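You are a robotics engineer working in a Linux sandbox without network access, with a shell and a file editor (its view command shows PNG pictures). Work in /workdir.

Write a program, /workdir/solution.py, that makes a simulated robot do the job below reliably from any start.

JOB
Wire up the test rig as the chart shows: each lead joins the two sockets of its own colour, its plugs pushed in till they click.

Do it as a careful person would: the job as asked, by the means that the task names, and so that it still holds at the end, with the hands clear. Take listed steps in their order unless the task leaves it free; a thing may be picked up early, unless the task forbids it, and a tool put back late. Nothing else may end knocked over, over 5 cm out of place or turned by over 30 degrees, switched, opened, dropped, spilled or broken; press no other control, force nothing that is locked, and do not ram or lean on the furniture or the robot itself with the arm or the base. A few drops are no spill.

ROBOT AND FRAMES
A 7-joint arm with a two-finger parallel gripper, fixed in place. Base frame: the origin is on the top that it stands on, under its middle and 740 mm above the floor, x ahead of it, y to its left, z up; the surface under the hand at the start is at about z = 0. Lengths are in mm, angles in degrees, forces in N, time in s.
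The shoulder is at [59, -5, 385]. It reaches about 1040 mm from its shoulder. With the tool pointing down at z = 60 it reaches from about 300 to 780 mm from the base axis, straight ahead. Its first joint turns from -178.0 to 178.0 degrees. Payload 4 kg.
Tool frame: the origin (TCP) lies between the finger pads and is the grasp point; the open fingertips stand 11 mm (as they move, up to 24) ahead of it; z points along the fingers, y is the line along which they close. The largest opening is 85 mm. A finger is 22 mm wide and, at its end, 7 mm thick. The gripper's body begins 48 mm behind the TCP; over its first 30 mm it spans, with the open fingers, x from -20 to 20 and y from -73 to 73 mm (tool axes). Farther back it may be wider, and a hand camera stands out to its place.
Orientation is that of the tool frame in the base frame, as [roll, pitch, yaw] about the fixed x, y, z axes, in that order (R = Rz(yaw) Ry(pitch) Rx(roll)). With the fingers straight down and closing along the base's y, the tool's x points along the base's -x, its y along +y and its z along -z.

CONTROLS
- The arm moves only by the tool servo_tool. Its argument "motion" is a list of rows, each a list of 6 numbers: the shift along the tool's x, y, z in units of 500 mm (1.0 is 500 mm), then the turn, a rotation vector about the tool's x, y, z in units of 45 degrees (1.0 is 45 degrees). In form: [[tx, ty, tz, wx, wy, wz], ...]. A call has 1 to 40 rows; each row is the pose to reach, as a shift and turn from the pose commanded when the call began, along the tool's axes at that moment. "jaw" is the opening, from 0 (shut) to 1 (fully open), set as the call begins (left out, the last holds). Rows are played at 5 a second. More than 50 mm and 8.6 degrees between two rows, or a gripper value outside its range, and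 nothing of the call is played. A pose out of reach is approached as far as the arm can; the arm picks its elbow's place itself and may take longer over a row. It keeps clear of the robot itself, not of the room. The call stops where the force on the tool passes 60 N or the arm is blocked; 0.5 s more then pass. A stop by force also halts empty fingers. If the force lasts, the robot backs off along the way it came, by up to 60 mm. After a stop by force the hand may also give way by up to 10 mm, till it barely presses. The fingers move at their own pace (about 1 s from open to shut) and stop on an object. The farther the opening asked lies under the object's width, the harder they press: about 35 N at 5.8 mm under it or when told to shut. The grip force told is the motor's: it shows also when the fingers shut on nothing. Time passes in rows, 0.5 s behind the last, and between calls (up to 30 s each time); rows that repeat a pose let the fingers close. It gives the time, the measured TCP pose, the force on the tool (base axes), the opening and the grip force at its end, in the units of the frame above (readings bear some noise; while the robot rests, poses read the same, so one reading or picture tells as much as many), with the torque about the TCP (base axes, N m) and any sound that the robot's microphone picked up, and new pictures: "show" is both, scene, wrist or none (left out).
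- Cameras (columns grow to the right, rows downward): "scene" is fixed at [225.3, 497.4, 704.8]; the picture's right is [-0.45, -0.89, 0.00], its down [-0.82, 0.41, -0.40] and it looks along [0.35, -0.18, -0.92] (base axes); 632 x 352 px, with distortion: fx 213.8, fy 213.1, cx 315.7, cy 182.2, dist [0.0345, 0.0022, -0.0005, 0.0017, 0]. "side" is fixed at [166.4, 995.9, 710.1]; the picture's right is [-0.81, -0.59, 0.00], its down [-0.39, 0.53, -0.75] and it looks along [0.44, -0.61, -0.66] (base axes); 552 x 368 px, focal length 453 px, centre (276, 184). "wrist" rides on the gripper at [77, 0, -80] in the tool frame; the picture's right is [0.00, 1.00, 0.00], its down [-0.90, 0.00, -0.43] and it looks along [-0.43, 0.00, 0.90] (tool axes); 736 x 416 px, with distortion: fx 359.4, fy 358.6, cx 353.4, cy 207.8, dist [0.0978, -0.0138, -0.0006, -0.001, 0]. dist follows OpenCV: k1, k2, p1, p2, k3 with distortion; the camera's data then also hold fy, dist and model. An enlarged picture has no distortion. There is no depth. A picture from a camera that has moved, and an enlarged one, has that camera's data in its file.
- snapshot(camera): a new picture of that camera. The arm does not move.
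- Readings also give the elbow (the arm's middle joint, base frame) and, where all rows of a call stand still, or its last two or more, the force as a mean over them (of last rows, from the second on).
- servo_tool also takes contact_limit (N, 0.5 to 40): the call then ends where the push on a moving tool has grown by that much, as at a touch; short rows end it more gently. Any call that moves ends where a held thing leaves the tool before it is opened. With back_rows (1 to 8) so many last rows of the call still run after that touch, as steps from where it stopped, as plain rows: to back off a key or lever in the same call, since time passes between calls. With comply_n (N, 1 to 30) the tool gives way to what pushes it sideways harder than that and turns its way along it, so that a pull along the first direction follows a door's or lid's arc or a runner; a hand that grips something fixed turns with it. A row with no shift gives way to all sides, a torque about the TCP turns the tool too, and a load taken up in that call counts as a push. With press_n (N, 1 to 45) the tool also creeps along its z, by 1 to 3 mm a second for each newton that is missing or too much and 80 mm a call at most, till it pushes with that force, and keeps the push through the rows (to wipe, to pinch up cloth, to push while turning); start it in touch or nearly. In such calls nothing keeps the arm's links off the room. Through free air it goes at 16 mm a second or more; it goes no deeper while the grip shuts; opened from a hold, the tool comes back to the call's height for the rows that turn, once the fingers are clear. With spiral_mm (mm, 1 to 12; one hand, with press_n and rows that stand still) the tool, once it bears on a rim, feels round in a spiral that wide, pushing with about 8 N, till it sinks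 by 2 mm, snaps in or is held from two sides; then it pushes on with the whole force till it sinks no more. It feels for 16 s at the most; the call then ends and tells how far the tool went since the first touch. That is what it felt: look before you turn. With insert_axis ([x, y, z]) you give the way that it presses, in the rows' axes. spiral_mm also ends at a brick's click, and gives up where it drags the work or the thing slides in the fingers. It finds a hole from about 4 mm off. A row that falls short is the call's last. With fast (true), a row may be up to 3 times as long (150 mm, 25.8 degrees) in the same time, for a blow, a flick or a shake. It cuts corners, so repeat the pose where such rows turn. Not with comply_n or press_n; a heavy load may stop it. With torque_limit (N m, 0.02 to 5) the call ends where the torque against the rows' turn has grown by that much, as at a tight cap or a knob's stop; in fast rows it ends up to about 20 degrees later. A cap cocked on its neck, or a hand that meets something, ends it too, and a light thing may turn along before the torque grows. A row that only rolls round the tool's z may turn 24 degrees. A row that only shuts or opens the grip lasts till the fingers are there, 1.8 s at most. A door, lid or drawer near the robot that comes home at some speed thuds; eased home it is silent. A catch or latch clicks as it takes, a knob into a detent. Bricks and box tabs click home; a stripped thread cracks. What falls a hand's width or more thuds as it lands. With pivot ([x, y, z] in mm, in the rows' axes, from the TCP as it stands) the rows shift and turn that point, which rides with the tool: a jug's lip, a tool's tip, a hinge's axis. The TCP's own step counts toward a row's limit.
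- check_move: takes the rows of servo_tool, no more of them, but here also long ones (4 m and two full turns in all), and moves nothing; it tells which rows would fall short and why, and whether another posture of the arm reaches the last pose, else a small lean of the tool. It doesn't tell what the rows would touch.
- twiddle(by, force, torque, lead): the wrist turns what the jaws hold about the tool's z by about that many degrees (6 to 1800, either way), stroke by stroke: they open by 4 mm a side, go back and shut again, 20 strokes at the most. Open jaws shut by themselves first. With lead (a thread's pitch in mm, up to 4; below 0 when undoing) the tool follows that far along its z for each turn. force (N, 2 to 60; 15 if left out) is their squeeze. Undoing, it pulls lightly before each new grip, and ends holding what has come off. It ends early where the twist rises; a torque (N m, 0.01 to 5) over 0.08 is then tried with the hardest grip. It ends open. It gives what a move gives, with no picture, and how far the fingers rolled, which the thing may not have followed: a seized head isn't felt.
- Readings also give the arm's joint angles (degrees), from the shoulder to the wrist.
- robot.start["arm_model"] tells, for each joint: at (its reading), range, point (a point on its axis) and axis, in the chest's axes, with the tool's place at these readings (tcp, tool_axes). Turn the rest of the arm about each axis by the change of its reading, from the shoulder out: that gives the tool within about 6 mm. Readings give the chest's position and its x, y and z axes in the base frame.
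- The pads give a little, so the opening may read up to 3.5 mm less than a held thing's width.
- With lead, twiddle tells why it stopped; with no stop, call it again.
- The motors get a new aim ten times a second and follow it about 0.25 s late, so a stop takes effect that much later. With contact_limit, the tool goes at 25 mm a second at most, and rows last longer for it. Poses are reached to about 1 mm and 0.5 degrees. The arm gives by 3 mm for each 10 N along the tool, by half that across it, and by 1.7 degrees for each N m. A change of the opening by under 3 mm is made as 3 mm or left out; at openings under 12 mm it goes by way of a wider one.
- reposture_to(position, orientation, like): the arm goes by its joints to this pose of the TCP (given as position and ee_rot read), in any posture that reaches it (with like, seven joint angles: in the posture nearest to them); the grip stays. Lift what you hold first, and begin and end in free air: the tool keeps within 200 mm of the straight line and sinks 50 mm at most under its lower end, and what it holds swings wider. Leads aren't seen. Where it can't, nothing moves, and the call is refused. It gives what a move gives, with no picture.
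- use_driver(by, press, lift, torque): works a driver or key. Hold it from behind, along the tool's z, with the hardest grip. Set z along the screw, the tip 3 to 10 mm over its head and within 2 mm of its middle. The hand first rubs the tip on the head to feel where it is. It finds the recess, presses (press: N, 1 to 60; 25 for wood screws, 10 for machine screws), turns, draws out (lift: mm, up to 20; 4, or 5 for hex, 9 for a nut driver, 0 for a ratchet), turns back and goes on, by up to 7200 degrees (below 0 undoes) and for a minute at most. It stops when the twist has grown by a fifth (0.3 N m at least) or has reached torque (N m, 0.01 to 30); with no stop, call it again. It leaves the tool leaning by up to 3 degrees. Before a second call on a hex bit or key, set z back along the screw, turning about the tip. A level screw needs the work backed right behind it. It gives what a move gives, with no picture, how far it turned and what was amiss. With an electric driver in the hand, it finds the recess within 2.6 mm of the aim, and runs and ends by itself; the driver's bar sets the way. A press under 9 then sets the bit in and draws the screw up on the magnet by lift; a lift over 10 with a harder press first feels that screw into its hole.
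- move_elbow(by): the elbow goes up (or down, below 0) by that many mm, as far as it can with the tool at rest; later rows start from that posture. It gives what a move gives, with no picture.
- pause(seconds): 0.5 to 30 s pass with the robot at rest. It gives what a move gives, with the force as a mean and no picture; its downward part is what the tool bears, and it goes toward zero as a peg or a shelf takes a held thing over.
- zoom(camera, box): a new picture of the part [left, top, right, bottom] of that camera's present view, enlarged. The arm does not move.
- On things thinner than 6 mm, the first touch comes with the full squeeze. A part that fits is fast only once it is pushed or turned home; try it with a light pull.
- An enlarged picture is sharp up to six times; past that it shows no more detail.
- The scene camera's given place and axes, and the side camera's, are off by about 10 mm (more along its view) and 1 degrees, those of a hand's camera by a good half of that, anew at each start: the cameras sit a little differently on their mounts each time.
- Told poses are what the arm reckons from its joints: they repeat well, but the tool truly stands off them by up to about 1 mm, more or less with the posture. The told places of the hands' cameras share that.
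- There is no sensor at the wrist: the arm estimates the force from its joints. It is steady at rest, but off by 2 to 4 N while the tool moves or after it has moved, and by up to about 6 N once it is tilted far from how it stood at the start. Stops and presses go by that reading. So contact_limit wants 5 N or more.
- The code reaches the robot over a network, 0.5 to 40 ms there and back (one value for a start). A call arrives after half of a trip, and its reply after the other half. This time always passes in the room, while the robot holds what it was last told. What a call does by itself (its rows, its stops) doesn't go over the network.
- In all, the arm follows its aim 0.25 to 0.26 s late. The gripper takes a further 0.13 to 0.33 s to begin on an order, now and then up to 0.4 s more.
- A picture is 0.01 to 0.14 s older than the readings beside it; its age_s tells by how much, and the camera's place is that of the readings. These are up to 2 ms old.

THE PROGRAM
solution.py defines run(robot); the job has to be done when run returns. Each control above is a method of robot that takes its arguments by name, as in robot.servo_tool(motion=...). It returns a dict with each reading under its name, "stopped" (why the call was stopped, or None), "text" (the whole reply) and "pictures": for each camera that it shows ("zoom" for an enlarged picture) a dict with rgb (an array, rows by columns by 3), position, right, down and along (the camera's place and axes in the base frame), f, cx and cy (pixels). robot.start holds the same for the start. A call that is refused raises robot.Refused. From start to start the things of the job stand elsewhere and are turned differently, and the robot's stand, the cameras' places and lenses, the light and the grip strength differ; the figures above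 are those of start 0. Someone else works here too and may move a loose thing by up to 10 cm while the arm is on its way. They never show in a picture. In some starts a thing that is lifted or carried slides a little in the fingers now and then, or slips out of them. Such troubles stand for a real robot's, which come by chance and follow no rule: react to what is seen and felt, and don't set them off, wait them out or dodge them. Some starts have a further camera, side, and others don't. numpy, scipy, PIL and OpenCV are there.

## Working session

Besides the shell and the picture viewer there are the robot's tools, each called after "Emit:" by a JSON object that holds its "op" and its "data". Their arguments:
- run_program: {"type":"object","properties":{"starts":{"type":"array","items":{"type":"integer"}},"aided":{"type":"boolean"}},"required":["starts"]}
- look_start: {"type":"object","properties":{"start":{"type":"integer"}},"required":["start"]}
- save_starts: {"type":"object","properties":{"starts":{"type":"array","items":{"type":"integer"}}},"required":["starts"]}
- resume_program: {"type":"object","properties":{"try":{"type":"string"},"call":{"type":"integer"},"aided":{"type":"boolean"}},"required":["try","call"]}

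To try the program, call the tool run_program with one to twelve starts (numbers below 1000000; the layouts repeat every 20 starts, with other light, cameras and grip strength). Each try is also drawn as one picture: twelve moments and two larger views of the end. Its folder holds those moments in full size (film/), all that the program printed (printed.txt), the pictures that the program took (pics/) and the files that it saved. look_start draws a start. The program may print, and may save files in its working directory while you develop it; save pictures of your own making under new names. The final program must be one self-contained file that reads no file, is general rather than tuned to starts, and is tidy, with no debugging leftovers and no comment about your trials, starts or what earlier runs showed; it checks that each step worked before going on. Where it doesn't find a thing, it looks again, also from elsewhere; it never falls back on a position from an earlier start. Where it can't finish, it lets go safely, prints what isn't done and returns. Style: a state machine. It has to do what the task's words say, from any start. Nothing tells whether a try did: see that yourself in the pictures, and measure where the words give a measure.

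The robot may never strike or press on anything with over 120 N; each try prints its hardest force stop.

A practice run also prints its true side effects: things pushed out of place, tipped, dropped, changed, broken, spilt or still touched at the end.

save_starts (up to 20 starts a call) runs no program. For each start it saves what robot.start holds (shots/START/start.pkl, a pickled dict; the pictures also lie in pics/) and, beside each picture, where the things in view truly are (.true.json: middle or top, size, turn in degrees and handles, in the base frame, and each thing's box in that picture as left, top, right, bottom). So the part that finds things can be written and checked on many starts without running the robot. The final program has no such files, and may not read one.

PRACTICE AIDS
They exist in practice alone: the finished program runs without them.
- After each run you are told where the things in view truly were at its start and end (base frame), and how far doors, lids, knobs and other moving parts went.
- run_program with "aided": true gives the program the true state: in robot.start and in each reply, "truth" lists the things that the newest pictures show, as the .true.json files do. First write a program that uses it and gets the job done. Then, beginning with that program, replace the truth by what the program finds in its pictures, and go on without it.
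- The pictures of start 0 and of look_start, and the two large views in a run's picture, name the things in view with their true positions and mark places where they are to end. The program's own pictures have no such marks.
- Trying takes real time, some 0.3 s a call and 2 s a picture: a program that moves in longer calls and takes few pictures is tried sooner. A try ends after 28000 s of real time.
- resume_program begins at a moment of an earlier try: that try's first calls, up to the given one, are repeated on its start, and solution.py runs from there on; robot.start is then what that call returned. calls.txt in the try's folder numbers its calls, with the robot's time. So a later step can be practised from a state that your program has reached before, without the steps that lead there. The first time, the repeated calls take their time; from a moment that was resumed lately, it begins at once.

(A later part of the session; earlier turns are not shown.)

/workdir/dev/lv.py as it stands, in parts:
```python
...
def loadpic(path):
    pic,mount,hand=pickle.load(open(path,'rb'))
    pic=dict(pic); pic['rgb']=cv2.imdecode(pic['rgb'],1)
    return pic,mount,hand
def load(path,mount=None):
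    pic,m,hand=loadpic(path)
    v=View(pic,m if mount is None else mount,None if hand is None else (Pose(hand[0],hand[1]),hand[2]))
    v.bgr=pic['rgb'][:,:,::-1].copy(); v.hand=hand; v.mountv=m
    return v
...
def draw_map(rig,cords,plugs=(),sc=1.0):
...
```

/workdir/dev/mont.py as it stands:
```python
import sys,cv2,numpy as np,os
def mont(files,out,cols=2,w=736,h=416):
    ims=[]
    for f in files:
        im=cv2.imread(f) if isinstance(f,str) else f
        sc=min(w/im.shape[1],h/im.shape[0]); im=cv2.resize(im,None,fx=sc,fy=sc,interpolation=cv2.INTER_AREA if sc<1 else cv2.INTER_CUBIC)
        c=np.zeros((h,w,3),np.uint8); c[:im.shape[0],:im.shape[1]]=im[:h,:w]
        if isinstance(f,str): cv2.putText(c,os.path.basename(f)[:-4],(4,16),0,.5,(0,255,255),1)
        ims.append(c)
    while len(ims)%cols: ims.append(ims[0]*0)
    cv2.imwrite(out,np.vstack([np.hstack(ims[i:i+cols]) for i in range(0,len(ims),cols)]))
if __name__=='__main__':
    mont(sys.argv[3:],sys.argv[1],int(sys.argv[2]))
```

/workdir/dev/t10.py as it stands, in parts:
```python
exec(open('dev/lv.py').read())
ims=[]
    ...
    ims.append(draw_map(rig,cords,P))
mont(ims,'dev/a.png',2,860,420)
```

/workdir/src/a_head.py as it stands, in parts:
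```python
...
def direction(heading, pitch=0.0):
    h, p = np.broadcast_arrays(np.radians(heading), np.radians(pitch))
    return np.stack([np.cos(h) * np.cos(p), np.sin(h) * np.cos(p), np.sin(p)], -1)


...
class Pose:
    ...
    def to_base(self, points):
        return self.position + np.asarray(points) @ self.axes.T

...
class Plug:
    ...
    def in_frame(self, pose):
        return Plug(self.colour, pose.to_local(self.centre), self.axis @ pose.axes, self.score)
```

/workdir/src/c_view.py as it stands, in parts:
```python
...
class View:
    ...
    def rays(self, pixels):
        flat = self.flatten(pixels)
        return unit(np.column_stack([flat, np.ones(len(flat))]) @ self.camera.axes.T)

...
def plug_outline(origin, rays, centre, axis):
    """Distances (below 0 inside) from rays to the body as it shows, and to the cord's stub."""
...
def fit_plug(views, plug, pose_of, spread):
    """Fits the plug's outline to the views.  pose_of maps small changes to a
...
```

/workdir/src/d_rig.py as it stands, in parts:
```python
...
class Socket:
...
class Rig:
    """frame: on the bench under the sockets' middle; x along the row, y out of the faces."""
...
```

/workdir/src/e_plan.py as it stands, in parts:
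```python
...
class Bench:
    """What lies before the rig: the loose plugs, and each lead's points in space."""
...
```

```bash
cd /workdir && cut -c1-330 runs/007_start0/log.txt
```

```text
[locate] call 0 t=0.0 v1
[survey] call 14 t=18.8 v10
     calibrate mount [ 3.  -0.2 -5.5 -0.8  0.3 -0.5] counts [8 7 6 5 7 4 5 3] at [470.  299.5   0. ] 89.96 r[66.  0. 40.] r[160.    0.   40.2] y[-66.1   0.   39.9] g[-22.  -0.  40.] b[22.1 -0.  39.9] b[260.1  -0.   40.1] y[-160.    -0.1   39.8] g[-260.1    0.    39.9]
[choose] call 34 t=41.0 v20
     seats r66:-0.04/4.5/12 r160:-0.05/-1.6/8 y-66:0.07/-2.0/-4 g-22:-0.03/7.8/17 b22:-0.06/-0.6/8 b260:-0.06/-1.3/8 y-160:-0.06/-1.0/10 g-260:-0.03/6.3/27
     bench [21, 22, 23, 24] red[ 73.6 121.    6.4] h-8 p0 sc1.00; red[  6.1 129.5   6.4] h-8 p0 sc1.00; yellow[164.1 172.7   6.4] h-8 p-0 sc1.00; yellow[231.1 161.6   6.4] h-8 p-0 sc1.00; blue[-171.   147.1    6.4] h1 p0 sc1.00; blue[-239.3  144.7    6.4] h2 p0 sc1.00; green[-62.4  70.4   6.4] h-8 p0 sc1.00; green[ 6.2 61.2  6.4
     plan_grip green[-62.4  70.4   6.4] h-8 p0 sc1.00 -> -260 cost 0.00 held [-5.  -0.  19.4] lean 0 roll 0
[approach] call 43 t=48.6 v24
     bench [25, 26] green[-62.4  69.9   6.4] h-8 p0 sc0.95; green[ 6.1 60.7  6.4] h-7 p0 sc0.92
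     plan_grip green[-62.4  69.9   6.4] h-8 p0 sc0.95 -> -260 cost 0.00 held [-5.  -0.  19.4] lean 0 roll 0
     plan_grip green[-62.6  69.9   6.4] h-8 p0 sc0.92 -> -260 cost 0.00 held [-5.  -0.  19.4] lean -0 roll 0
[grasp] call 49 t=55.7 v27
[carry] call 53 t=63.5 v27
     held v28 [-5.1  0.  19.5] p0.1 -> [-5.2 -0.5 19.5] p-0.7 sc0.98 w12.4 True
[align] call 55 t=72.0 v28
     hole_offset v29 -0.34
[push] call 59 t=77.4 v29 tip-socket [0.1 3.2 0.5]
     call 60 stop: stopped in row 18: the force on the tool changed by as much as was asked; the commanded pose now lies on the row's line, as far along as the tool got | heard snap F[-1.6, 2.3, -1.2] w12.4 at [-260.1   18.1   60.4]
     after: tip-socket [ -0.4 -10.   -0.2] rot [-179.9, -3.2, 90.4]
[release] call 60 t=81.5 v29 tip-socket [ -0.4 -10.   -0.2]
[choose] call 63 t=84.3 v29
     seats r66:-0.05/2.3/10 r160:-0.05/-0.8/11 y-66:0.03/-2.0/-4 g-22:-0.01/11.0/28 b22:-0.04/-0.4/9 b260:-0.06/-1.3/6 y-160:-0.03/-0.9/6 g-260:0.75/-0.7/1
     bench [30, 31, 32, 33] red[-64.8 128.6   6.4] h-33 p0 sc1.00; red[ 73.8 120.9   6.4] h-7 p0 sc1.00; yellow[164.5 172.8   6.4] h-8 p-0 sc1.00; yellow[231.2 162.3   7.9] h-7 p-5 sc1.00; blue[-239.2  144.7    6.4] h2 p0 sc1.00; green[-6.2 74.3  6.4] h43 p0 sc1.00; blue[-171.   147.1    6.4] h2 p0 sc0.85
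     plan_grip green[-6.2 74.3  6.4] h43 p0 sc1.00 -> -22 cost 0.00 held [-5.  -0.  19.4] lean 0 roll 0
[approach] call 72 t=91.8 v33
     bench [34, 35] green[-5.9 73.7  6.4] h43 p0 sc0.95
     plan_grip green[-5.9 73.7  6.4] h43 p0 sc0.95 -> -22 cost 0.00 held [-5.  -0.  19.4] lean -0 roll 0
     plan_grip green[-6.  73.5  6.4] h44 p0 sc1.00 -> -22 cost 0.00 held [-5.   0.  19.4] lean 0 roll -0
[grasp] call 78 t=99.4 v36
[carry] call 82 t=106.9 v36
     held v37 [-5.9  0.  19.7] p-0.0 -> [-5.8 -0.1 19.7] p-0.7 sc0.97 w12.4 True
[align] call 84 t=108.7 v37
     hole_offset v38 -0.29
[push] call 88 t=114.0 v38 tip-socket [0.2 3.4 0.9]
     call 89 stop: stopped in row 18: the force on the tool changed by as much as was asked; the commanded pose now lies on the row's line, as far along as the tool got | heard snap F[-0.3, 3.0, -1.6] w12.4 at [-22.1  18.9  60.7]
     after: tip-socket [ 0.2 -9.9 -0.1] rot [179.5, -2.8, 90.5]
[release] call 89 t=118.0 v38 tip-socket [ 0.2 -9.9 -0.1]
[choose] call 92 t=121.0 v38
     seats r66:-0.05/4.5/12 r160:-0.06/-1.6/8 y-66:0.02/-2.0/-4 g-22:0.72/-0.1/-0 b22:-0.05/-0.5/11 b260:-0.05/-1.4/9 y-160:-0.05/-1.1/8 g-260:0.74/-0.6/-0
     bench [39, 40, 41, 42] red[ 72.1 118.3   6.4] h6 p0 sc1.00; yellow[164.3 172.9   6.4] h-8 p-0 sc1.00; yellow[231.3 161.7   6.4] h-8 p-0 sc1.00; blue[-239.5  144.7    6.4] h2 p0 sc1.00; blue[-170.7  147.1    6.4] h1 p0 sc1.00; red[-50.4  71.5  10.3] h-15 p-10 sc0.90
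     plan_grip yellow[164.3 172.9   6.4] h-8 p-0 sc1.00 -> -160 cost 2.04 held [-5.  -0.  21.8] lean -0 roll 10
[approach] call 101 t=128.6 v42
     bench [43, 44] yellow[230.7 161.9   7.7] h-12 p6 sc0.98; yellow[164.1 172.1   6.4] h-9 p0 sc0.98
     plan_grip yellow[164.1 172.1   6.4] h-9 p0 sc0.98 -> -160 cost 2.04 held [-5.   0.  21.8] lean 0 roll 10
     plan_grip yellow[164.3 172.    6.4] h-9 p0 sc0.99 -> -160 cost 2.04 held [-5.   0.  21.8] lean 0 roll 10
[grasp] call 107 t=134.9 v45
[carry] call 111 t=142.4 v45
     held v46 [-5.1  0.  21.7] p-0.0 -> [-5.5 -0.1 21.6] p-1.7 sc1.00 w12.4 True
[align] call 115 t=158.9 v46
     hole_offset v47 -0.05
[push] call 119 t=164.4 v47 tip-socket [0.4 3.3 0. ]
     call 120 stop: stopped in row 18: the force on the tool changed by as much as was asked; the commanded pose now lies on the row's line, as far along as the tool got | heard snap F[-0.7, 2.4, -1.1] w12.4 at [-160.    17.5   62.5]
     after: tip-socket [  0.1 -10.4  -0.1] rot [179.8, -3.9, 90.3]
[release] call 120 t=168.5 v47 tip-socket [  0.1 -10.4  -0.1]
[choose] call 123 t=171.2 v47
     seats r66:-0.07/1.2/15 r160:-0.05/-1.6/8 y-66:0.07/-2.0/-4 g-22:0.72/-0.4/0 b22:-0.04/-0.3/10 b260:-0.05/-1.1/8 y-160:0.71/0.0/-3 g-260:0.75/-0.6/1
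     bench [48, 49, 50, 51] yellow[ 61.1 224.    8.6] h94 p13 sc1.00; blue[-239.4  144.7    6.4] h2 p0 sc1.00; red[ 71.8 102.6   6.4] h36 p0 sc1.00; blue[-170.7  147.4    6.4] h2 p0 sc0.96; red[-43.5  69.1   9.2] h8 p-10 sc0.88; yellow[-160.4   14.4   46.8] h-0 p24 sc0.68
     plan_grip yellow[ 61.1 224.    8.6] h94 p13 sc1.00 -> -66 cost 0.31 held [-5.  -0.  19.8] lean -0 roll -0
[approach] call 132 t=178.5 v51
     bench [52, 53] yellow[ 60.9 225.6  10.4] h99 p10 sc1.00
     plan_grip yellow[ 60.9 225.6  10.4] h99 p10 sc1.00 -> -66 cost 1.12 held [-5.   0.  19.4] lean -0 roll 0
     plan_grip yellow[ 59.  223.7  10.4] h94 p10 sc0.90 -> -66 cost 1.86 held [-5.   0.  19.4] lean -0 roll 0
[grasp] call 138 t=188.1 v54
[carry] call 142 t=195.6 v54
     held v55 [-5.2  0.  19.2] p-0.1 -> [-5.4  0.2 19.4] p3.0 sc0.97 w12.4 True
[align] call 144 t=203.4 v55
     hole_offset v56 0.05
[push] call 148 t=208.7 v56 tip-socket [0.2 2.9 0.3]
     call 149 stop: stopped in row 23: the force on the tool changed by as much as was asked; the commanded pose now lies on the row's line, as far along as the tool got | heard None F[0.6, 0.9, -0.8] w12.0 at [-65.1  11.3  63.2]
     after: tip-socket [  1.4 -18.2   2.8] rot [179.5, 0.4, 90.3]
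[align] call 149 t=213.9 v56
     hole_offset v57 0.08
[push] call 152 t=217.5 v57 tip-socket [0.1 3.  0.1]
     call 153 stop: None | heard None F[2.4, 7.3, -4.6] w12.0 at [-61.4  12.1  61.4]
     after: tip-socket [  4.2 -18.1   2. ] rot [-177.9, 2.3, 90.3]
[align] call 153 t=235.8 v57
     hole_offset v58 None
[push] call 156 t=239.0 v58 tip-socket [-0.4  2.9  0.2]
     call 157 stop: None | heard None F[-0.4, 8.0, -5.8] w12.0 at [-60.5  12.3  61. ]
     after: tip-socket [ 4.7 26.4  2.5] rot [-179.5, 3.8, 89.6]
[let_go] call 158 t=260.0 v58
     call 159 stop: stopped in row 4: the force on the tool changed by as much as was asked; the commanded pose now lies on the row's line, as far along as the tool got | heard None F[-0.4, 1.0, 1.0] w12.0 at [-60.4  57.1  51.4]
[release] call 159 t=261.4 v58 tip-socket [ 5.5 26.4 -7.2]
[choose] call 162 t=264.3 v58
     seats r66:-0.07/6.0/15 r160:-0.04/-1.8/9 y-66:0.10/-2.0/-4 g-22:0.72/0.5/-1 b22:-0.04/-1.4/5 b260:-0.06/-1.5/8 y-160:0.71/-0.5/0 g-260:0.75/-0.7/-0
     bench [59, 60, 61, 62] blue[-239.6  144.7    6.4] h2 p0 sc1.00; red[ 71.6 102.2   6.4] h37 p0 sc1.00; yellow[-60.8  42.3   6.4] h19 p0 sc1.00; red[-44.   67.4   8.5] h12 p-5 sc0.93; blue[-170.8  147.     6.4] h1 p0 sc0.90; yellow[-159.8   14.2   45.7] h7 p23 sc0.69
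     plan_grip yellow[-60.8  42.3   6.4] h19 p0 sc1.00 -> -66 cost 2.21 held [-7.9  2.5 22.1] lean 8 roll 3
[approach] call 171 t=271.8 v62
     bench [63, 64] yellow[-60.7  42.    6.4] h20 p0 sc0.91
     plan_grip yellow[-60.7  42.    6.4] h20 p0 sc0.91 -> -66 cost 1.91 held [-10.9   2.5  21.6] lean 8 roll 0
     plan_grip yellow[-60.7  42.3   6.4] h20 p0 sc0.98 -> -66 cost 1.96 held [-10.9   2.5  21.6] lean 8 roll 0
[grasp] call 177 t=280.3 v65
[carry] call 181 t=288.0 v65
     held v66 [-10.5   0.   21.7] p8.0 -> [-11.8  -0.3  21.7] p8.9 sc0.85 w12.4 True
[align] call 183 t=290.1 v66
     hole_offset v67 0.1
[push] call 187 t=295.3 v67 tip-socket [-0.4  2.8  0.3]
     call 188 stop: stopped in row 17: the force on the tool changed by as much as was asked; the commanded pose now lies on the row's line, as far along as the tool got | heard None F[-0.4, 2.7, -0.5] w12.4 at [-66.2  30.5  61.5]
     after: tip-socket [ 0.1 -7.7  0.3] rot [179.8, 6.5, 90.7]
[align] call 188 t=299.3 v67
     hole_offset v68 0.15
[push] call 191 t=302.3 v68 tip-socket [0.1 3.2 0.3]
     call 192 stop: None | heard None F[-0.4, 8.1, 5.3] w12.4 at [-66.9  31.4  60.6]
     after: tip-socket [-0.4 -7.5  0.7] rot [178.6, 8.4, 90.2]
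[align] call 192 t=319.8 v68
     hole_offset v69 0.0
[push] call 195 t=322.8 v69 tip-socket [0.4 3.4 0.8]
     call 196 stop: stopped in row 3: it sank and bears again, or is held from two sides; the commanded pose is now the measured one | heard snap F[-1.9, 1.3, -0.7] w12.4 at [-64.8  26.1  58.1]
     after: tip-socket [ -0.1 -12.3  -2.7] rot [179.7, 7.0, 88.3]
[release] call 196 t=331.5 v69 tip-socket [ -0.1 -12.3  -2.7]
[choose] call 199 t=334.5 v69
     seats r66:-0.05/1.7/10 r160:-0.04/-1.6/8 y-66:0.73/1.2/-1 g-22:0.71/-0.1/1 b22:-0.03/0.8/4 b260:-0.05/-1.2/8 y-160:0.72/0.4/-2 g-260:0.76/-0.3/1
     bench [70, 71, 72, 73] red[ 71.6 102.4   6.4] h37 p0 sc1.00; blue[-239.4  144.7    6.4] h2 p0 sc1.00; blue[-170.7  147.4    6.4] h1 p0 sc0.87; red[-43.   68.    8.3] h13 p-4 sc0.77; yellow[-159.5   14.9   46. ] h7 p23 sc0.67
     plan_grip red[ 71.6 102.4   6.4] h37 p0 sc1.00 -> 160 cost 0.00 held [-5.  -0.  19.4] lean -0 roll 0
[approach] call 208 t=342.0 v73
     bench [74, 75] red[ 71.6 102.2   6.4] h36 p0 sc0.95; red[-44.2  66.1   6.4] h20 p-0 sc0.81
     plan_grip red[ 71.6 102.2   6.4] h36 p0 sc0.95 -> 160 cost 0.00 held [-5.  -0.  19.4] lean -0 roll -0
     plan_grip red[ 71.9 101.9   6.4] h37 p0 sc1.00 -> 160 cost 0.00 held [-5.   0.  19.4] lean 0 roll 0
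[grasp] call 214 t=349.5 v76
[carry] call 218 t=358.6 v76
     held v77 [-4.3  0.  19.7] p0.1 -> [-4.2 -0.4 19.6] p-1.4 sc1.00 w12.4 True
[align] call 220 t=362.9 v77
     hole_offset v78 0.1
[push] call 224 t=368.2 v78 tip-socket [0.2 3.3 0.7]
     call 225 stop: stopped in row 18: the force on the tool changed by as much as was asked; the commanded pose now lies on the row's line, as far along as the tool got | heard snap F[0.7, 3.5, -0.1] w12.4 at [159.7  17.1  60.5]
     after: tip-socket [ -0.2 -10.1  -0.2] rot [179.3, -3.1, 90.6]
[release] call 225 t=372.3 v78 tip-socket [ -0.2 -10.1  -0.2]
[choose] call 228 t=375.1 v78
     seats r66:-0.03/-2.0/0 r160:0.75/-0.9/0 y-66:0.73/0.9/-0 g-22:0.73/1.0/-1 b22:-0.05/-1.4/7 b260:-0.05/-1.4/9 y-160:0.72/0.5/-1 g-260:0.75/-0.1/1
     bench [79, 80, 81, 82] blue[-239.5  144.8    6.4] h2 p0 sc1.00; blue[-171.   147.5    6.4] h1 p0 sc0.95; red[-72.5  83.7   9.2] h-61 p-3 sc0.95; red[158.9  13.5  44.7] h-3 p22 sc0.75; yellow[-160.1   14.8   46.1] h1 p24 sc0.72
     plan_grip red[-72.5  83.7   9.2] h-61 p-3 sc0.95 -> 66 cost 17.64 held [-2.   2.5 21.8] lean -0 roll 10
     plan_grip blue[-171.   147.5    6.4] h1 p0 sc0.95 -> 260 cost 4.36 held [-10.6   2.5  24.6] lean 16 roll -0
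[approach] call 237 t=382.4 v82
     bench [83, 84] blue[-239.6  144.1    6.4] h2 p0 sc0.97; blue[-171.   146.5    6.4] h1 p0 sc0.94
     plan_grip blue[-171.   146.5    6.4] h1 p0 sc0.94 -> 260 cost 5.32 held [-10.3   2.5  26. ] lean 20 roll 0
     plan_grip blue[-170.8  146.2    6.4] h1 p0 sc1.00 -> 260 cost 5.66 held [-10.3   2.5  26. ] lean 20 roll 0
[grasp] call 243 t=389.6 v85
[carry] call 247 t=397.5 v85
     held v86 [-10.   0.  26.] p20.1 -> [-10.9  -0.1  25.9] p17.7 sc0.77 w12.0 True
[align] call 250 t=416.4 v86
     hole_offset v87 -0.15
[push] call 254 t=421.9 v87 tip-socket [-0.7  2.6  0.8]
     call 255 stop: stopped in row 20: the force on the tool changed by as much as was asked; the commanded pose now lies on the row's line, as far along as the tool got | heard None F[-0.1, 2.1, -0.1] w12.0 at [249.3  34.3  64.4]
     after: tip-socket [-1.5 -6.9  2.9] rot [156.8, 14.0, 84.8]
[align] call 255 t=426.5 v87
     hole_offset v88 -0.2
[push] call 258 t=429.6 v88 tip-socket [ 0.   2.8 -0.1]
     call 259 stop: stopped in row 3: it sank and bears again, or is held from two sides; the commanded pose is now the measured one | heard None F[-0.4, 2.5, -0.1] w12.0 at [249.9  31.2  64.4]
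     after: tip-socket [ 1.2 -6.4 -2.1] rot [156.6, 6.6, 87.4]
[align] call 259 t=437.1 v88
     hole_offset v89 -0.3
[push] call 262 t=440.5 v89 tip-socket [-0.6  2.9  0.2]
     call 263 stop: None | heard None F[4.6, 8.8, -1.5] w12.0 at [251.2  34.   67.4]
     after: tip-socket [-1.  34.3  4.8] rot [155.3, 16.2, 82.7]
[let_go] call 264 t=460.7 v89
[release] call 265 t=462.8 v89 tip-socket [ -0.8  33.4 -26.4]
[choose] call 268 t=465.9 v89
     seats r66:-0.02/2.3/8 r160:0.75/-0.8/-1 y-66:0.72/1.2/-1 g-22:0.73/0.7/-1 b22:-0.04/-0.3/8 b260:-0.05/-1.2/8 y-160:0.72/0.0/-1 g-260:0.74/-0.4/1
     bench [90, 91, 92, 93] blue[ 25.5 172.    6.4] h-78 p0 sc1.00; blue[259.4  52.2   6.4] h11 p0 sc1.00; red[-72.3  83.5   8.9] h-61 p-3 sc0.96; yellow[-160.7   13.9   45. ] h-4 p23 sc0.66
     plan_grip red[-72.3  83.5   8.9] h-61 p-3 sc0.96 -> 66 cost 18.76 held [-2.   2.5 21.8] lean -0 roll 10
     plan_grip blue[ 25.5 172.    6.4] h-78 p0 sc1.00 -> 22 cost 1.87 held [-5.   0.  19.4] lean -0 roll 0
[approach] call 278 t=474.3 v93
     bench [94, 95] blue[ 25.1 171.6   6.4] h-78 p0 sc1.00
     plan_grip blue[ 25.1 171.6   6.4] h-78 p0 sc1.00 -> 22 cost 0.71 held [-2.  -0.  19.4] lean 0 roll -0
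     plan_grip blue[ 25.  171.7   6.4] h-78 p0 sc1.00 -> 22 cost 0.71 held [-2.   0.  19.4] lean -0 roll 0
[grasp] call 284 t=483.1 v96
[carry] call 288 t=490.6 v96
     held v97 [-3.1  0.  19.8] p-0.0 -> [-3.5 -0.4 19.7] p-1.3 sc1.00 w12.4 True
[align] call 290 t=494.8 v97
     hole_offset v98 -0.05
[push] call 294 t=500.3 v98 tip-socket [ 0.4  3.2 -0.3]
     call 295 stop: stopped in row 18: the force on the tool changed by as much as was asked; the commanded pose now lies on the row's line, as far along as the tool got | heard snap F[-1.3, 3.5, -0.8] w12.4 at [21.7 15.6 59.8]
     after: tip-socket [ -0.3 -10.7  -0.7] rot [179.4, -3.1, 90.6]
[release] call 295 t=504.5 v98 tip-socket [ -0.3 -10.7  -0.7]
[choose] call 298 t=507.2 v98
     seats r66:-0.04/2.3/10 r160:0.75/-1.0/-0 y-66:0.73/1.2/-1 g-22:0.73/1.3/-1 b22:0.70/0.8/-3 b260:-0.06/-1.4/9 y-160:0.73/0.2/-1 g-260:0.75/-0.1/1
     bench [99, 100, 101, 102] blue[220.7  72.5   6.4] h52 p0 sc1.00; red[-81.8  75.    9.7] h-71 p-6 sc0.98; yellow[-159.9   14.6   46.1] h4 p23 sc0.69
     plan_grip red[-81.8  75.    9.7] h-71 p-6 sc0.98 -> 66 cost 4.43 held [-2.   2.5 19.8] lean -0 roll 10
[approach] call 307 t=514.9 v102
     bench [103, 104] red[-81.8  74.9  10.2] h-69 p-11 sc0.97
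     plan_grip red[-81.8  74.9  10.2] h-69 p-11 sc0.97 -> 66 cost 3.26 held [-2.   2.4 20. ] lean -0 roll 10
     plan_grip red[-82.3  74.7  10.2] h-69 p-11 sc1.00 -> 66 cost 2.99 held [-2.   2.4 20. ] lean -0 roll 10
[grasp] call 313 t=523.9 v105
[carry] call 317 t=531.5 v105
     held v106 [-1.7  0.  19.7] p-0.2 -> [-0.9  0.3 19.8] p0.2 sc1.00 w12.8 True
[align] call 319 t=538.1 v106
[let_go] call 319 t=538.1 v106
[release] call 320 t=541.2 v106 tip-socket [  0.4  56.6 -32.6]
[choose] call 323 t=544.2 v106
     seats r66:-0.01/11.0/28 r160:0.75/-1.0/-0 y-66:0.73/1.0/-3 g-22:0.72/0.8/-0 b22:0.71/0.4/-2 b260:-0.06/-1.4/9 y-160:0.73/-0.4/0 g-260:0.74/-0.5/1
     bench [107, 108, 109, 110] blue[220.1  72.2   6.4] h54 p0 sc1.00; red[64.2 76.1  9.6] h21 p-11 sc0.94; red[158.3  13.1  44.2] h-7 p22 sc0.75; yellow[-160.4   14.6   46.6] h-3 p25 sc0.65
     plan_grip red[64.2 76.1  9.6] h21 p-11 sc0.94 -> 66 cost 0.00 held [-5.   0.  19.4] lean -0 roll 0
[approach] call 332 t=551.6 v110
     bench [111, 112] red[64.6 75.8  9.8] h23 p-10 sc0.95
     plan_grip red[64.6 75.8  9.8] h23 p-10 sc0.95 -> 66 cost 0.00 held [-5.  -0.  19.4] lean 0 roll 0
     plan_grip red[64.6 75.7  9.8] h22 p-10 sc1.00 -> 66 cost 0.00 held [-5.  -0.  19.4] lean -0 roll -0
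[grasp] call 338 t=559.5 v113
[carry] call 342 t=566.8 v113
     held v114 [-3.7  0.  19.5] p-0.0 -> [-4.4 -0.  19.6] p1.3 sc1.00 w12.4 True
[align] call 344 t=568.4 v114
     hole_offset v115 -0.2
[push] call 348 t=573.8 v115 tip-socket [-0.1  3.5 -0.6]
     call 349 stop: stopped in row 17: the force on the tool changed by as much as was asked; the commanded pose now lies on the row's line, as far along as the tool got | heard snap F[-2.6, -2.3, 0.5] w12.4 at [65.8 17.5 60.8]
     after: tip-socket [  0.2 -10.9   0.4] rot [179.5, -0.4, 90.6]
[release] call 349 t=577.7 v115 tip-socket [  0.2 -10.9   0.4]
[choose] call 352 t=580.5 v115
     seats r66:0.75/-0.8/-3 r160:0.75/-1.0/-0 y-66:0.71/1.0/-1 g-22:0.71/0.3/-0 b22:0.69/0.2/-1 b260:-0.06/-1.5/9 y-160:0.73/0.2/-1 g-260:0.74/-0.4/1
     bench [116, 117, 118, 119] blue[219.9  72.    6.4] h54 p0 sc1.00; yellow[-160.    14.6   46.3] h-2 p24 sc0.67; red[158.5  13.2  44.1] h-5 p23 sc0.67
     plan_grip blue[219.9  72.    6.4] h54 p0 sc1.00 -> 260 cost 0.82 held [-5.   0.  20.5] lean 4 roll 2
[approach] call 361 t=587.8 v119
     bench [120, 121] blue[219.9  72.6   7.9] h54 p1 sc0.98
     plan_grip blue[219.9  72.6   7.9] h54 p1 sc0.98 -> 260 cost 0.54 held [-5.   0.  20.1] lean 8 roll -0
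     plan_grip blue[219.3  72.9   7.9] h54 p1 sc1.00 -> 260 cost 0.56 held [-5.   0.  19.7] lean 4 roll 3
[grasp] call 368 t=597.4 v122
[carry] call 372 t=604.6 v122
     held v123 [-4.8  0.  19.6] p4.2 -> [-5.2 -0.7 19.6] p4.1 sc1.00 w12.4 True
[align] call 374 t=607.3 v123
     hole_offset v124 -0.1
[push] call 378 t=612.6 v124 tip-socket [0.3 3.6 0.3]
     call 379 stop: stopped in row 19: the force on the tool changed by as much as was asked; the commanded pose now lies on the row's line, as far along as the tool got | heard snap F[-0.7, 2.8, 0.3] w12.4 at [256.2  20.8  61.5]
     after: tip-socket [-0.6 -9.1  1.4] rot [169.4, 2.2, 90.1]
[release] call 379 t=617.0 v124 tip-socket [-0.6 -9.1  1.4]
[choose] call 382 t=619.9 v124
     seats r66:0.76/-1.0/-2 r160:0.75/-0.9/0 y-66:0.70/1.5/-3 g-22:0.73/0.1/1 b22:0.70/0.2/-1 b260:0.74/-0.5/2 y-160:0.72/-0.1/-1 g-260:0.74/-0.3/1
[finish] call 391 t=627.4 v128
```

View /workdir/runs/007_start0/film.png

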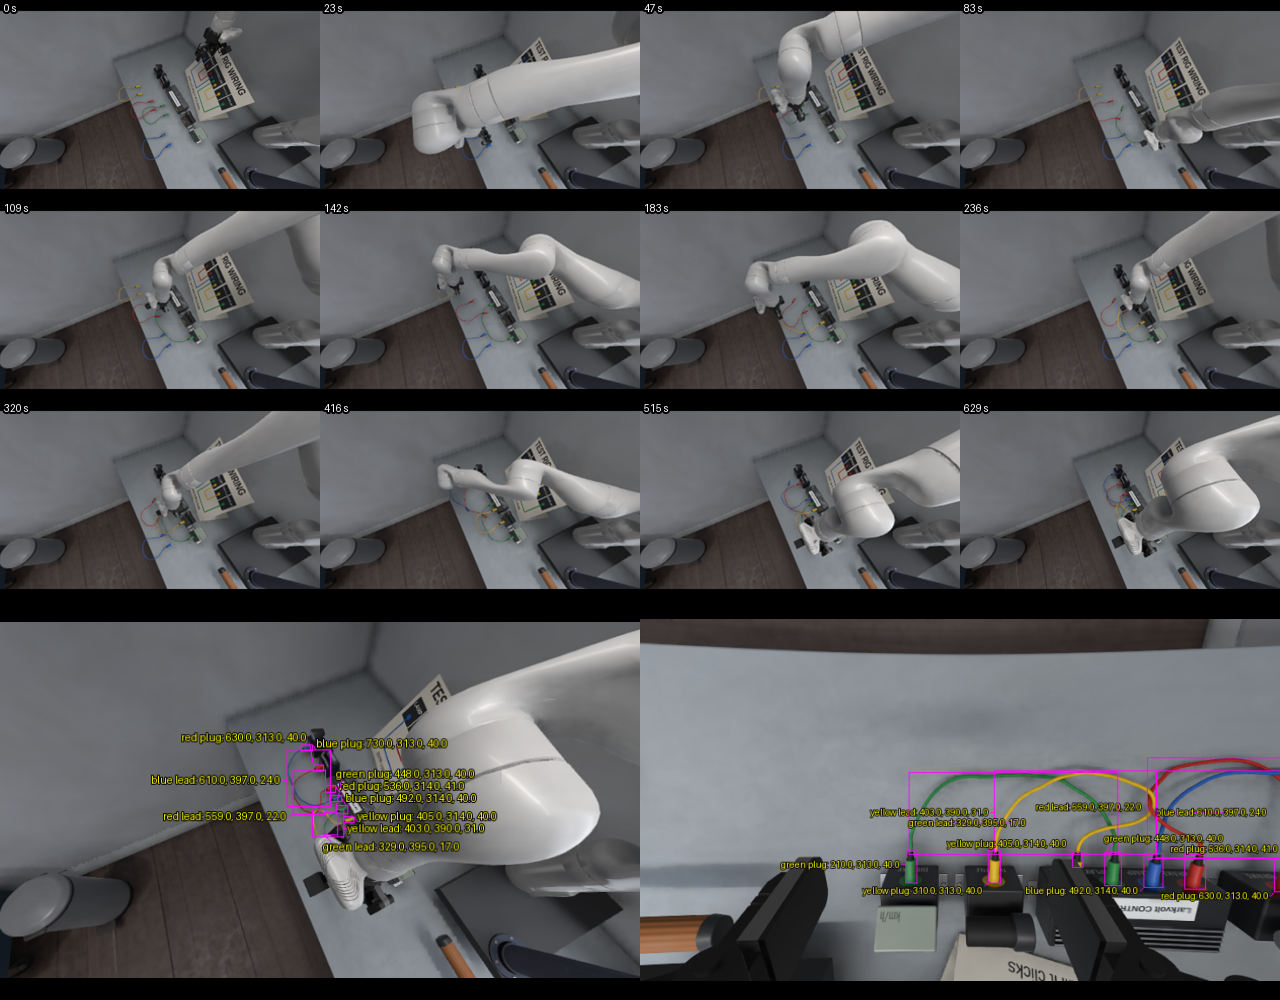

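```bash
cd /workdir && cat >> dev/lv.py <<'EOF'
def load_bench(f):
    b=pickle.load(open(f,'rb'))
    rig=Rig(Pose(*b['frame']),[Socket(*s) for s in b['sockets']])
    return rig,Bench([Plug(*p) for p in b['plugs']],{c:v.astype(float) for c,v in b['cords'].items()}),b['views']
EOF
cat > dev/maps.py <<'EOF'
exec(open('dev/lv.py').read())
run=sys.argv[1]; ims=[]
lo,hi=(int(sys.argv[2]),int(sys.argv[3])) if len(sys.argv)>3 else (0,9999)
for f in sorted(glob.glob(f'runs/{run}/b*.pkl')):
    rig,b,vs=load_bench(f)
    if len(vs)<3 or not lo<=vs[0]<=hi: continue
    im=draw_map(rig,b.cords,b.plugs,0.75); cv2.putText(im,str(vs[0]),(5,20),0,.6,(0,0,0),1); cv2.rectangle(im,(0,0),im.shape[1::-1],(0,0,0),1); ims.append(im)
mont(ims[:12],'dev/a.png',3,645,315)
EOF
python3 dev/maps.py 007_start0
cat > dev/vs.py <<'EOF'
exec(open('dev/lv.py').read())
run=sys.argv[1]; cols=int(sys.argv[2]); ims=[]
for n in sys.argv[3:]:
    im=loadpic(f'runs/{run}/v{int(n):03d}.pkl')[0]['rgb'][:,:,::-1].copy(); cv2.putText(im,n,(5,20),0,.7,(0,255,255),2); ims.append(im)
w=min(736,1800//cols); mont(ims,'dev/b.png',cols,w,w*416//736)
EOF
python3 dev/vs.py 007_start0 3 52 54 55 56 57 58 66 67 68 85 86 87
```

```text
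(no output)
```

View /workdir/dev/a.png

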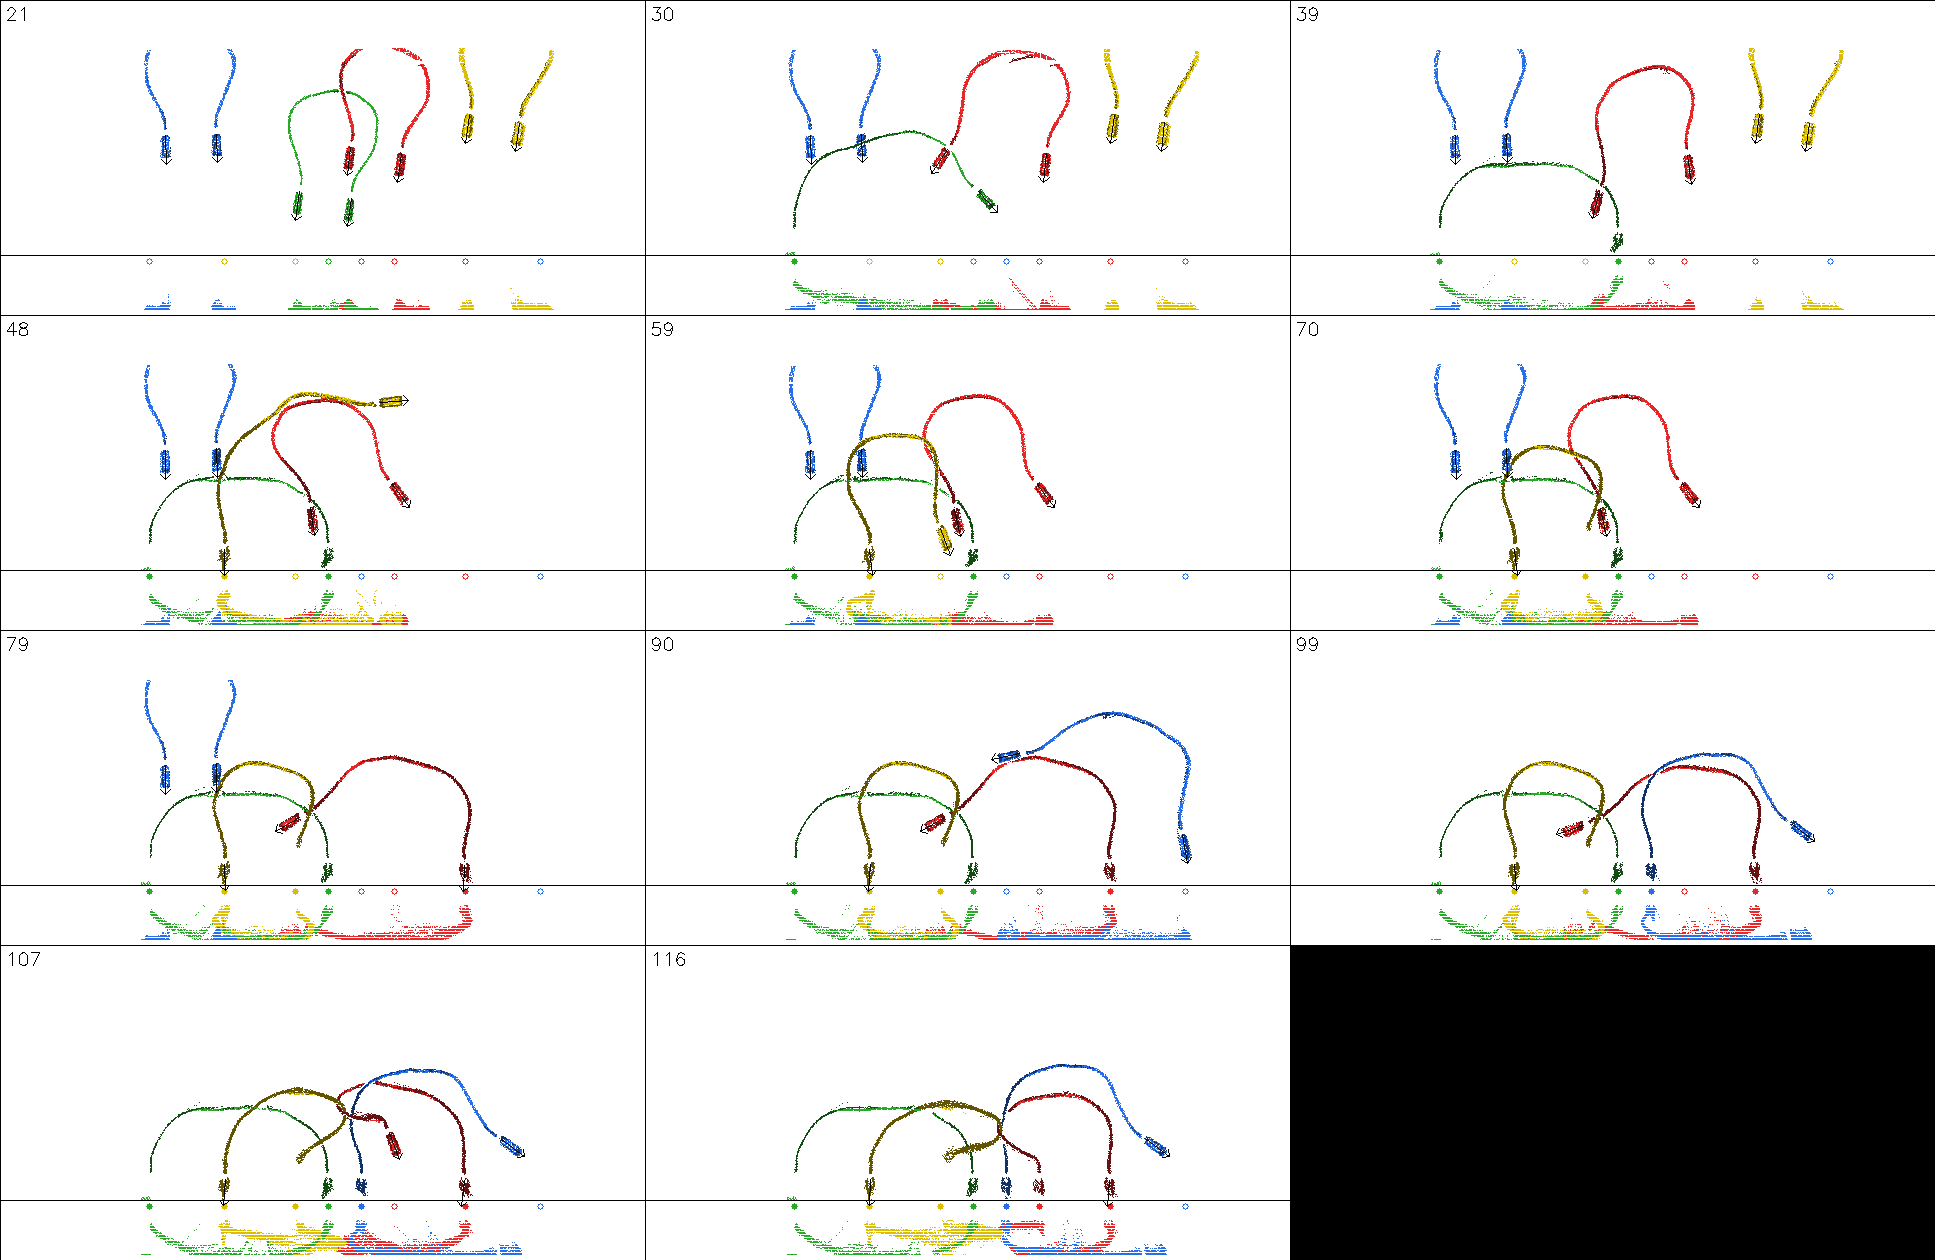

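View /workdir/dev/b.png

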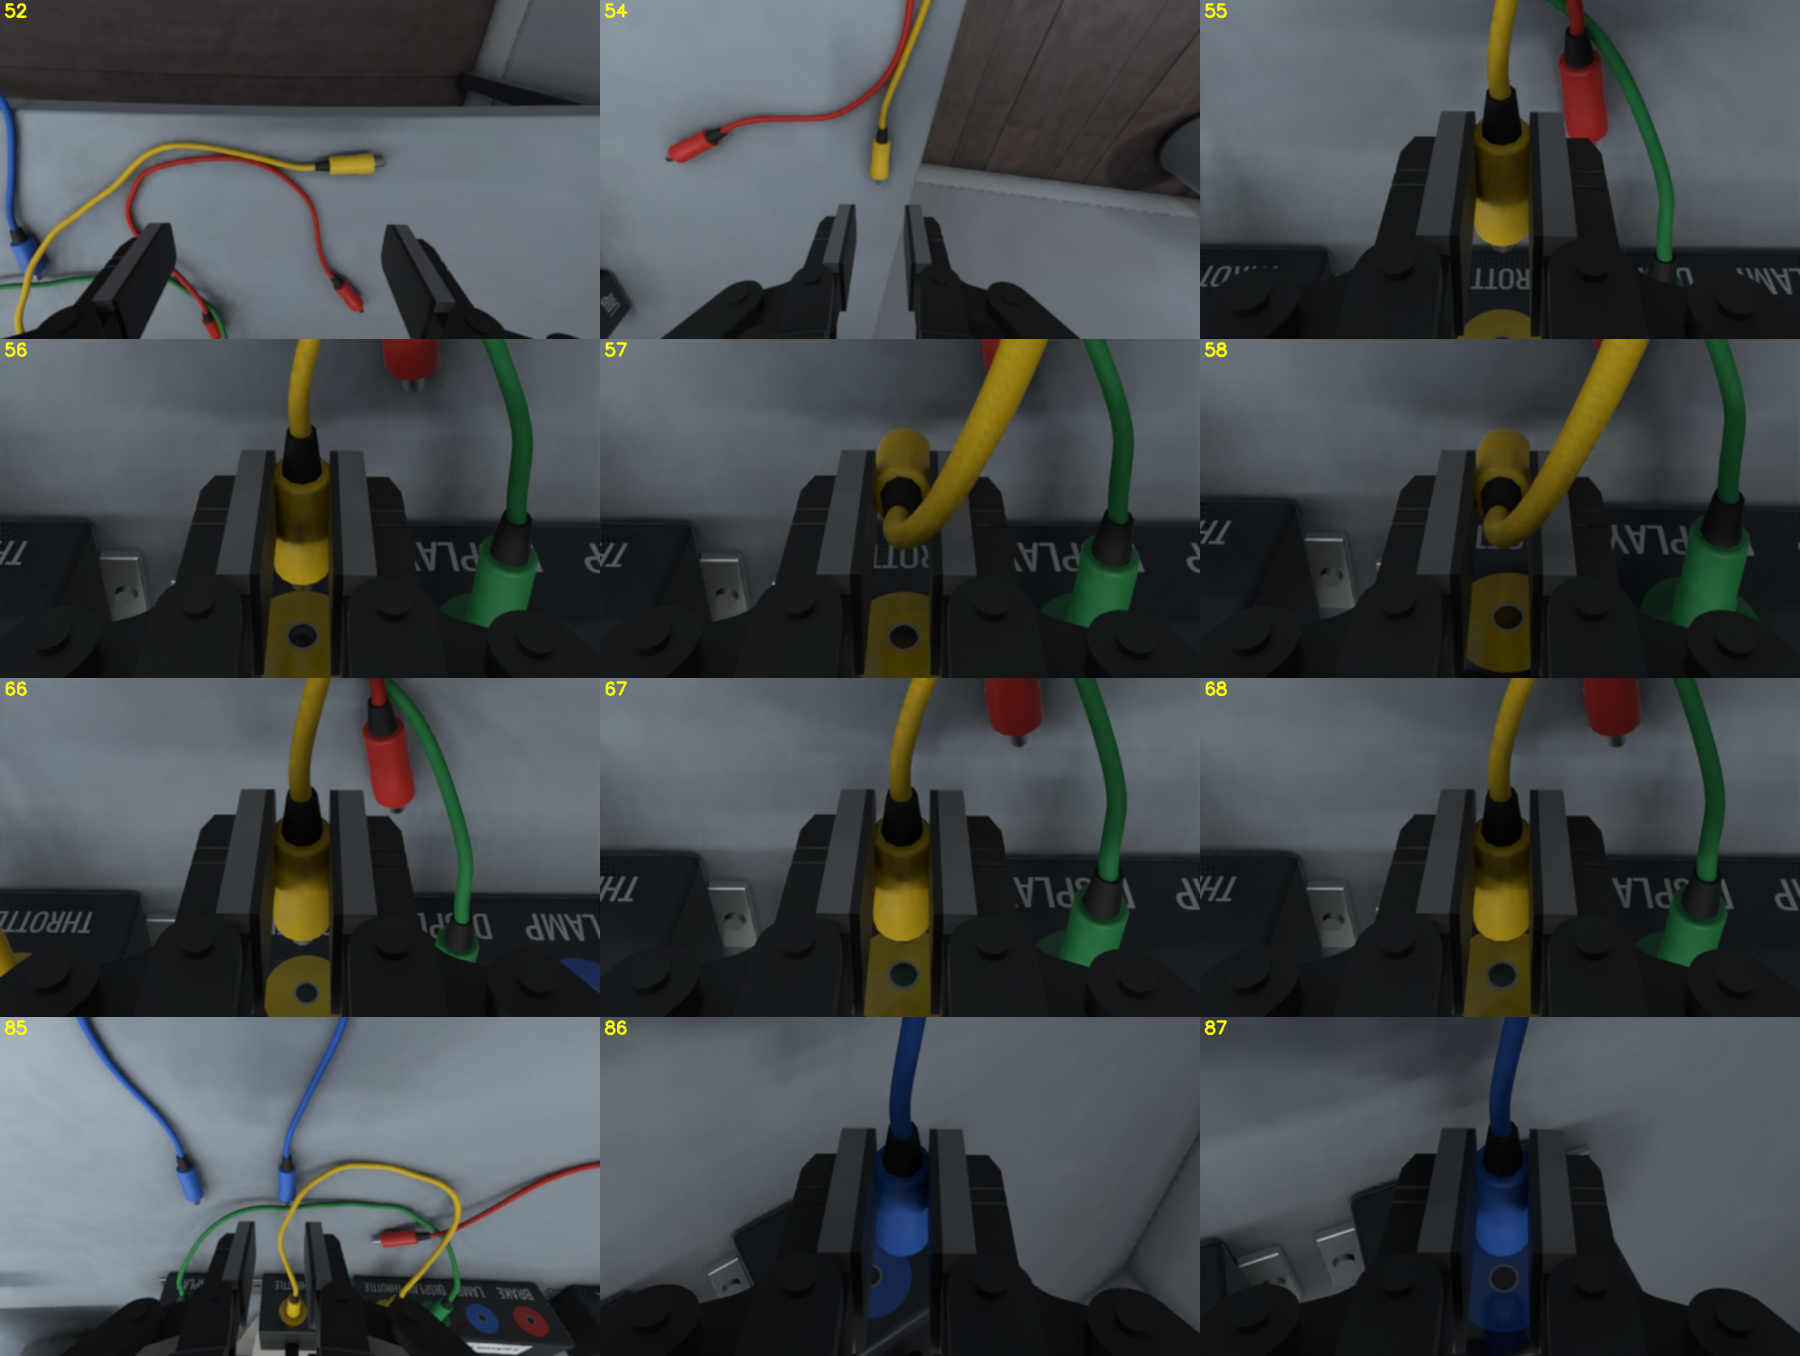

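```bash
cd /workdir && cat > dev/t11.py <<'EOF'
exec(open('dev/lv.py').read())
np.set_printoptions(precision=2,suppress=True)
ims=[]
for n,c,st,p0 in ((28,'green',[-5.1,0,19.5],0),(46,'yellow',[-5.1,0,21.7],0),(55,'yellow',[-5.2,0,19.2],0),(66,'yellow',[-10.5,0,21.7],8),(77,'red',[-4.3,0,19.7],0),(86,'blue',[-10,0,26],20),(97,'blue',[-3.1,0,19.8],0),(123,'blue',[-4.8,0,19.6],4)):
    v=load(f'runs/007_start0/v{n:03d}.pkl'); hand=Pose(*v.hand[:2])
    pose_of=lambda k:(hand.to_base(np.array(st)+k[:3]),hand.axes@direction(180,p0+k[3]))
    o=[]
    for spread in ([3,.5,.1,10],[5,.5,5,15]):
        f=fit_plug([v],Plug(c,*pose_of(np.zeros(4))),pose_of,np.array(spread,float)); h=f.in_frame(hand)
        o.append(f'{h.centre} p{h.pitch:.1f} tip {h.tip}')
    print(n,st,p0,'|',*o)
    H,W=v.dark.shape; vv,uu=np.mgrid[:H,:W].reshape(2,-1)
    d=plug_outline(v.camera.position,v.rays(np.c_[uu,vv]),f.centre,f.axis).reshape(H,W)
    im=np.clip(v.bgr*1.7,0,255).astype(np.uint8); im[v.open==0]//=2
    im=cv2.resize(im,None,fx=2,fy=2,interpolation=cv2.INTER_CUBIC); d=cv2.resize(d,None,fx=2,fy=2)
    im[abs(d)<0.04]=(255,0,255); ims.append(im[130:690,600:900])
mont(ims,'dev/a.png',4,300,560)
EOF
python3 dev/t11.py
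```

```text
28 [-5.1, 0, 19.5] 0 | [-5.29 -0.48 19.52] p-1.5 tip [-29.28  -0.48  18.88] [-7.51 -0.54 21.98] p-3.7 tip [-31.46  -0.54  20.41]
46 [-5.1, 0, 21.7] 0 | [-5.71 -0.01 21.72] p-4.0 tip [-29.65  -0.01  20.06] [-6.95 -0.06 23.14] p-5.3 tip [-30.85  -0.06  20.91]
55 [-5.2, 0, 19.2] 0 | [-4.58  0.09 19.23] p9.8 tip [-28.23   0.09  23.3 ] [-11.38  -0.17  26.94] p5.2 tip [-35.28  -0.17  29.09]
66 [-10.5, 0, 21.7] 8 | [-11.77  -0.32  21.7 ] p9.5 tip [-35.44  -0.32  25.67] [-10.08  -0.29  19.89] p10.5 tip [-33.67  -0.29  24.27]
77 [-4.3, 0, 19.7] 0 | [-4.41 -0.36 19.72] p-3.1 tip [-28.38  -0.36  18.4 ] [-6.02 -0.36 21.54] p-4.9 tip [-29.94  -0.36  19.5 ]
86 [-10, 0, 26] 20 | [-14.44  -0.18  25.94] p3.2 tip [-38.4   -0.18  27.28] [-8.99  0.01 19.8 ] p6.2 tip [-32.84   0.01  22.39]
97 [-3.1, 0, 19.8] 0 | [-3.65 -0.42 19.81] p-2.9 tip [-27.62  -0.42  18.6 ] [-4.74 -0.4  21.06] p-4.0 tip [-28.68  -0.4   19.37]
123 [-4.8, 0, 19.6] 4 | [-5.15 -0.65 19.63] p4.1 tip [-29.09  -0.65  21.34] [-8.77 -0.74 23.7 ] p1.1 tip [-32.76  -0.74  24.16]
```

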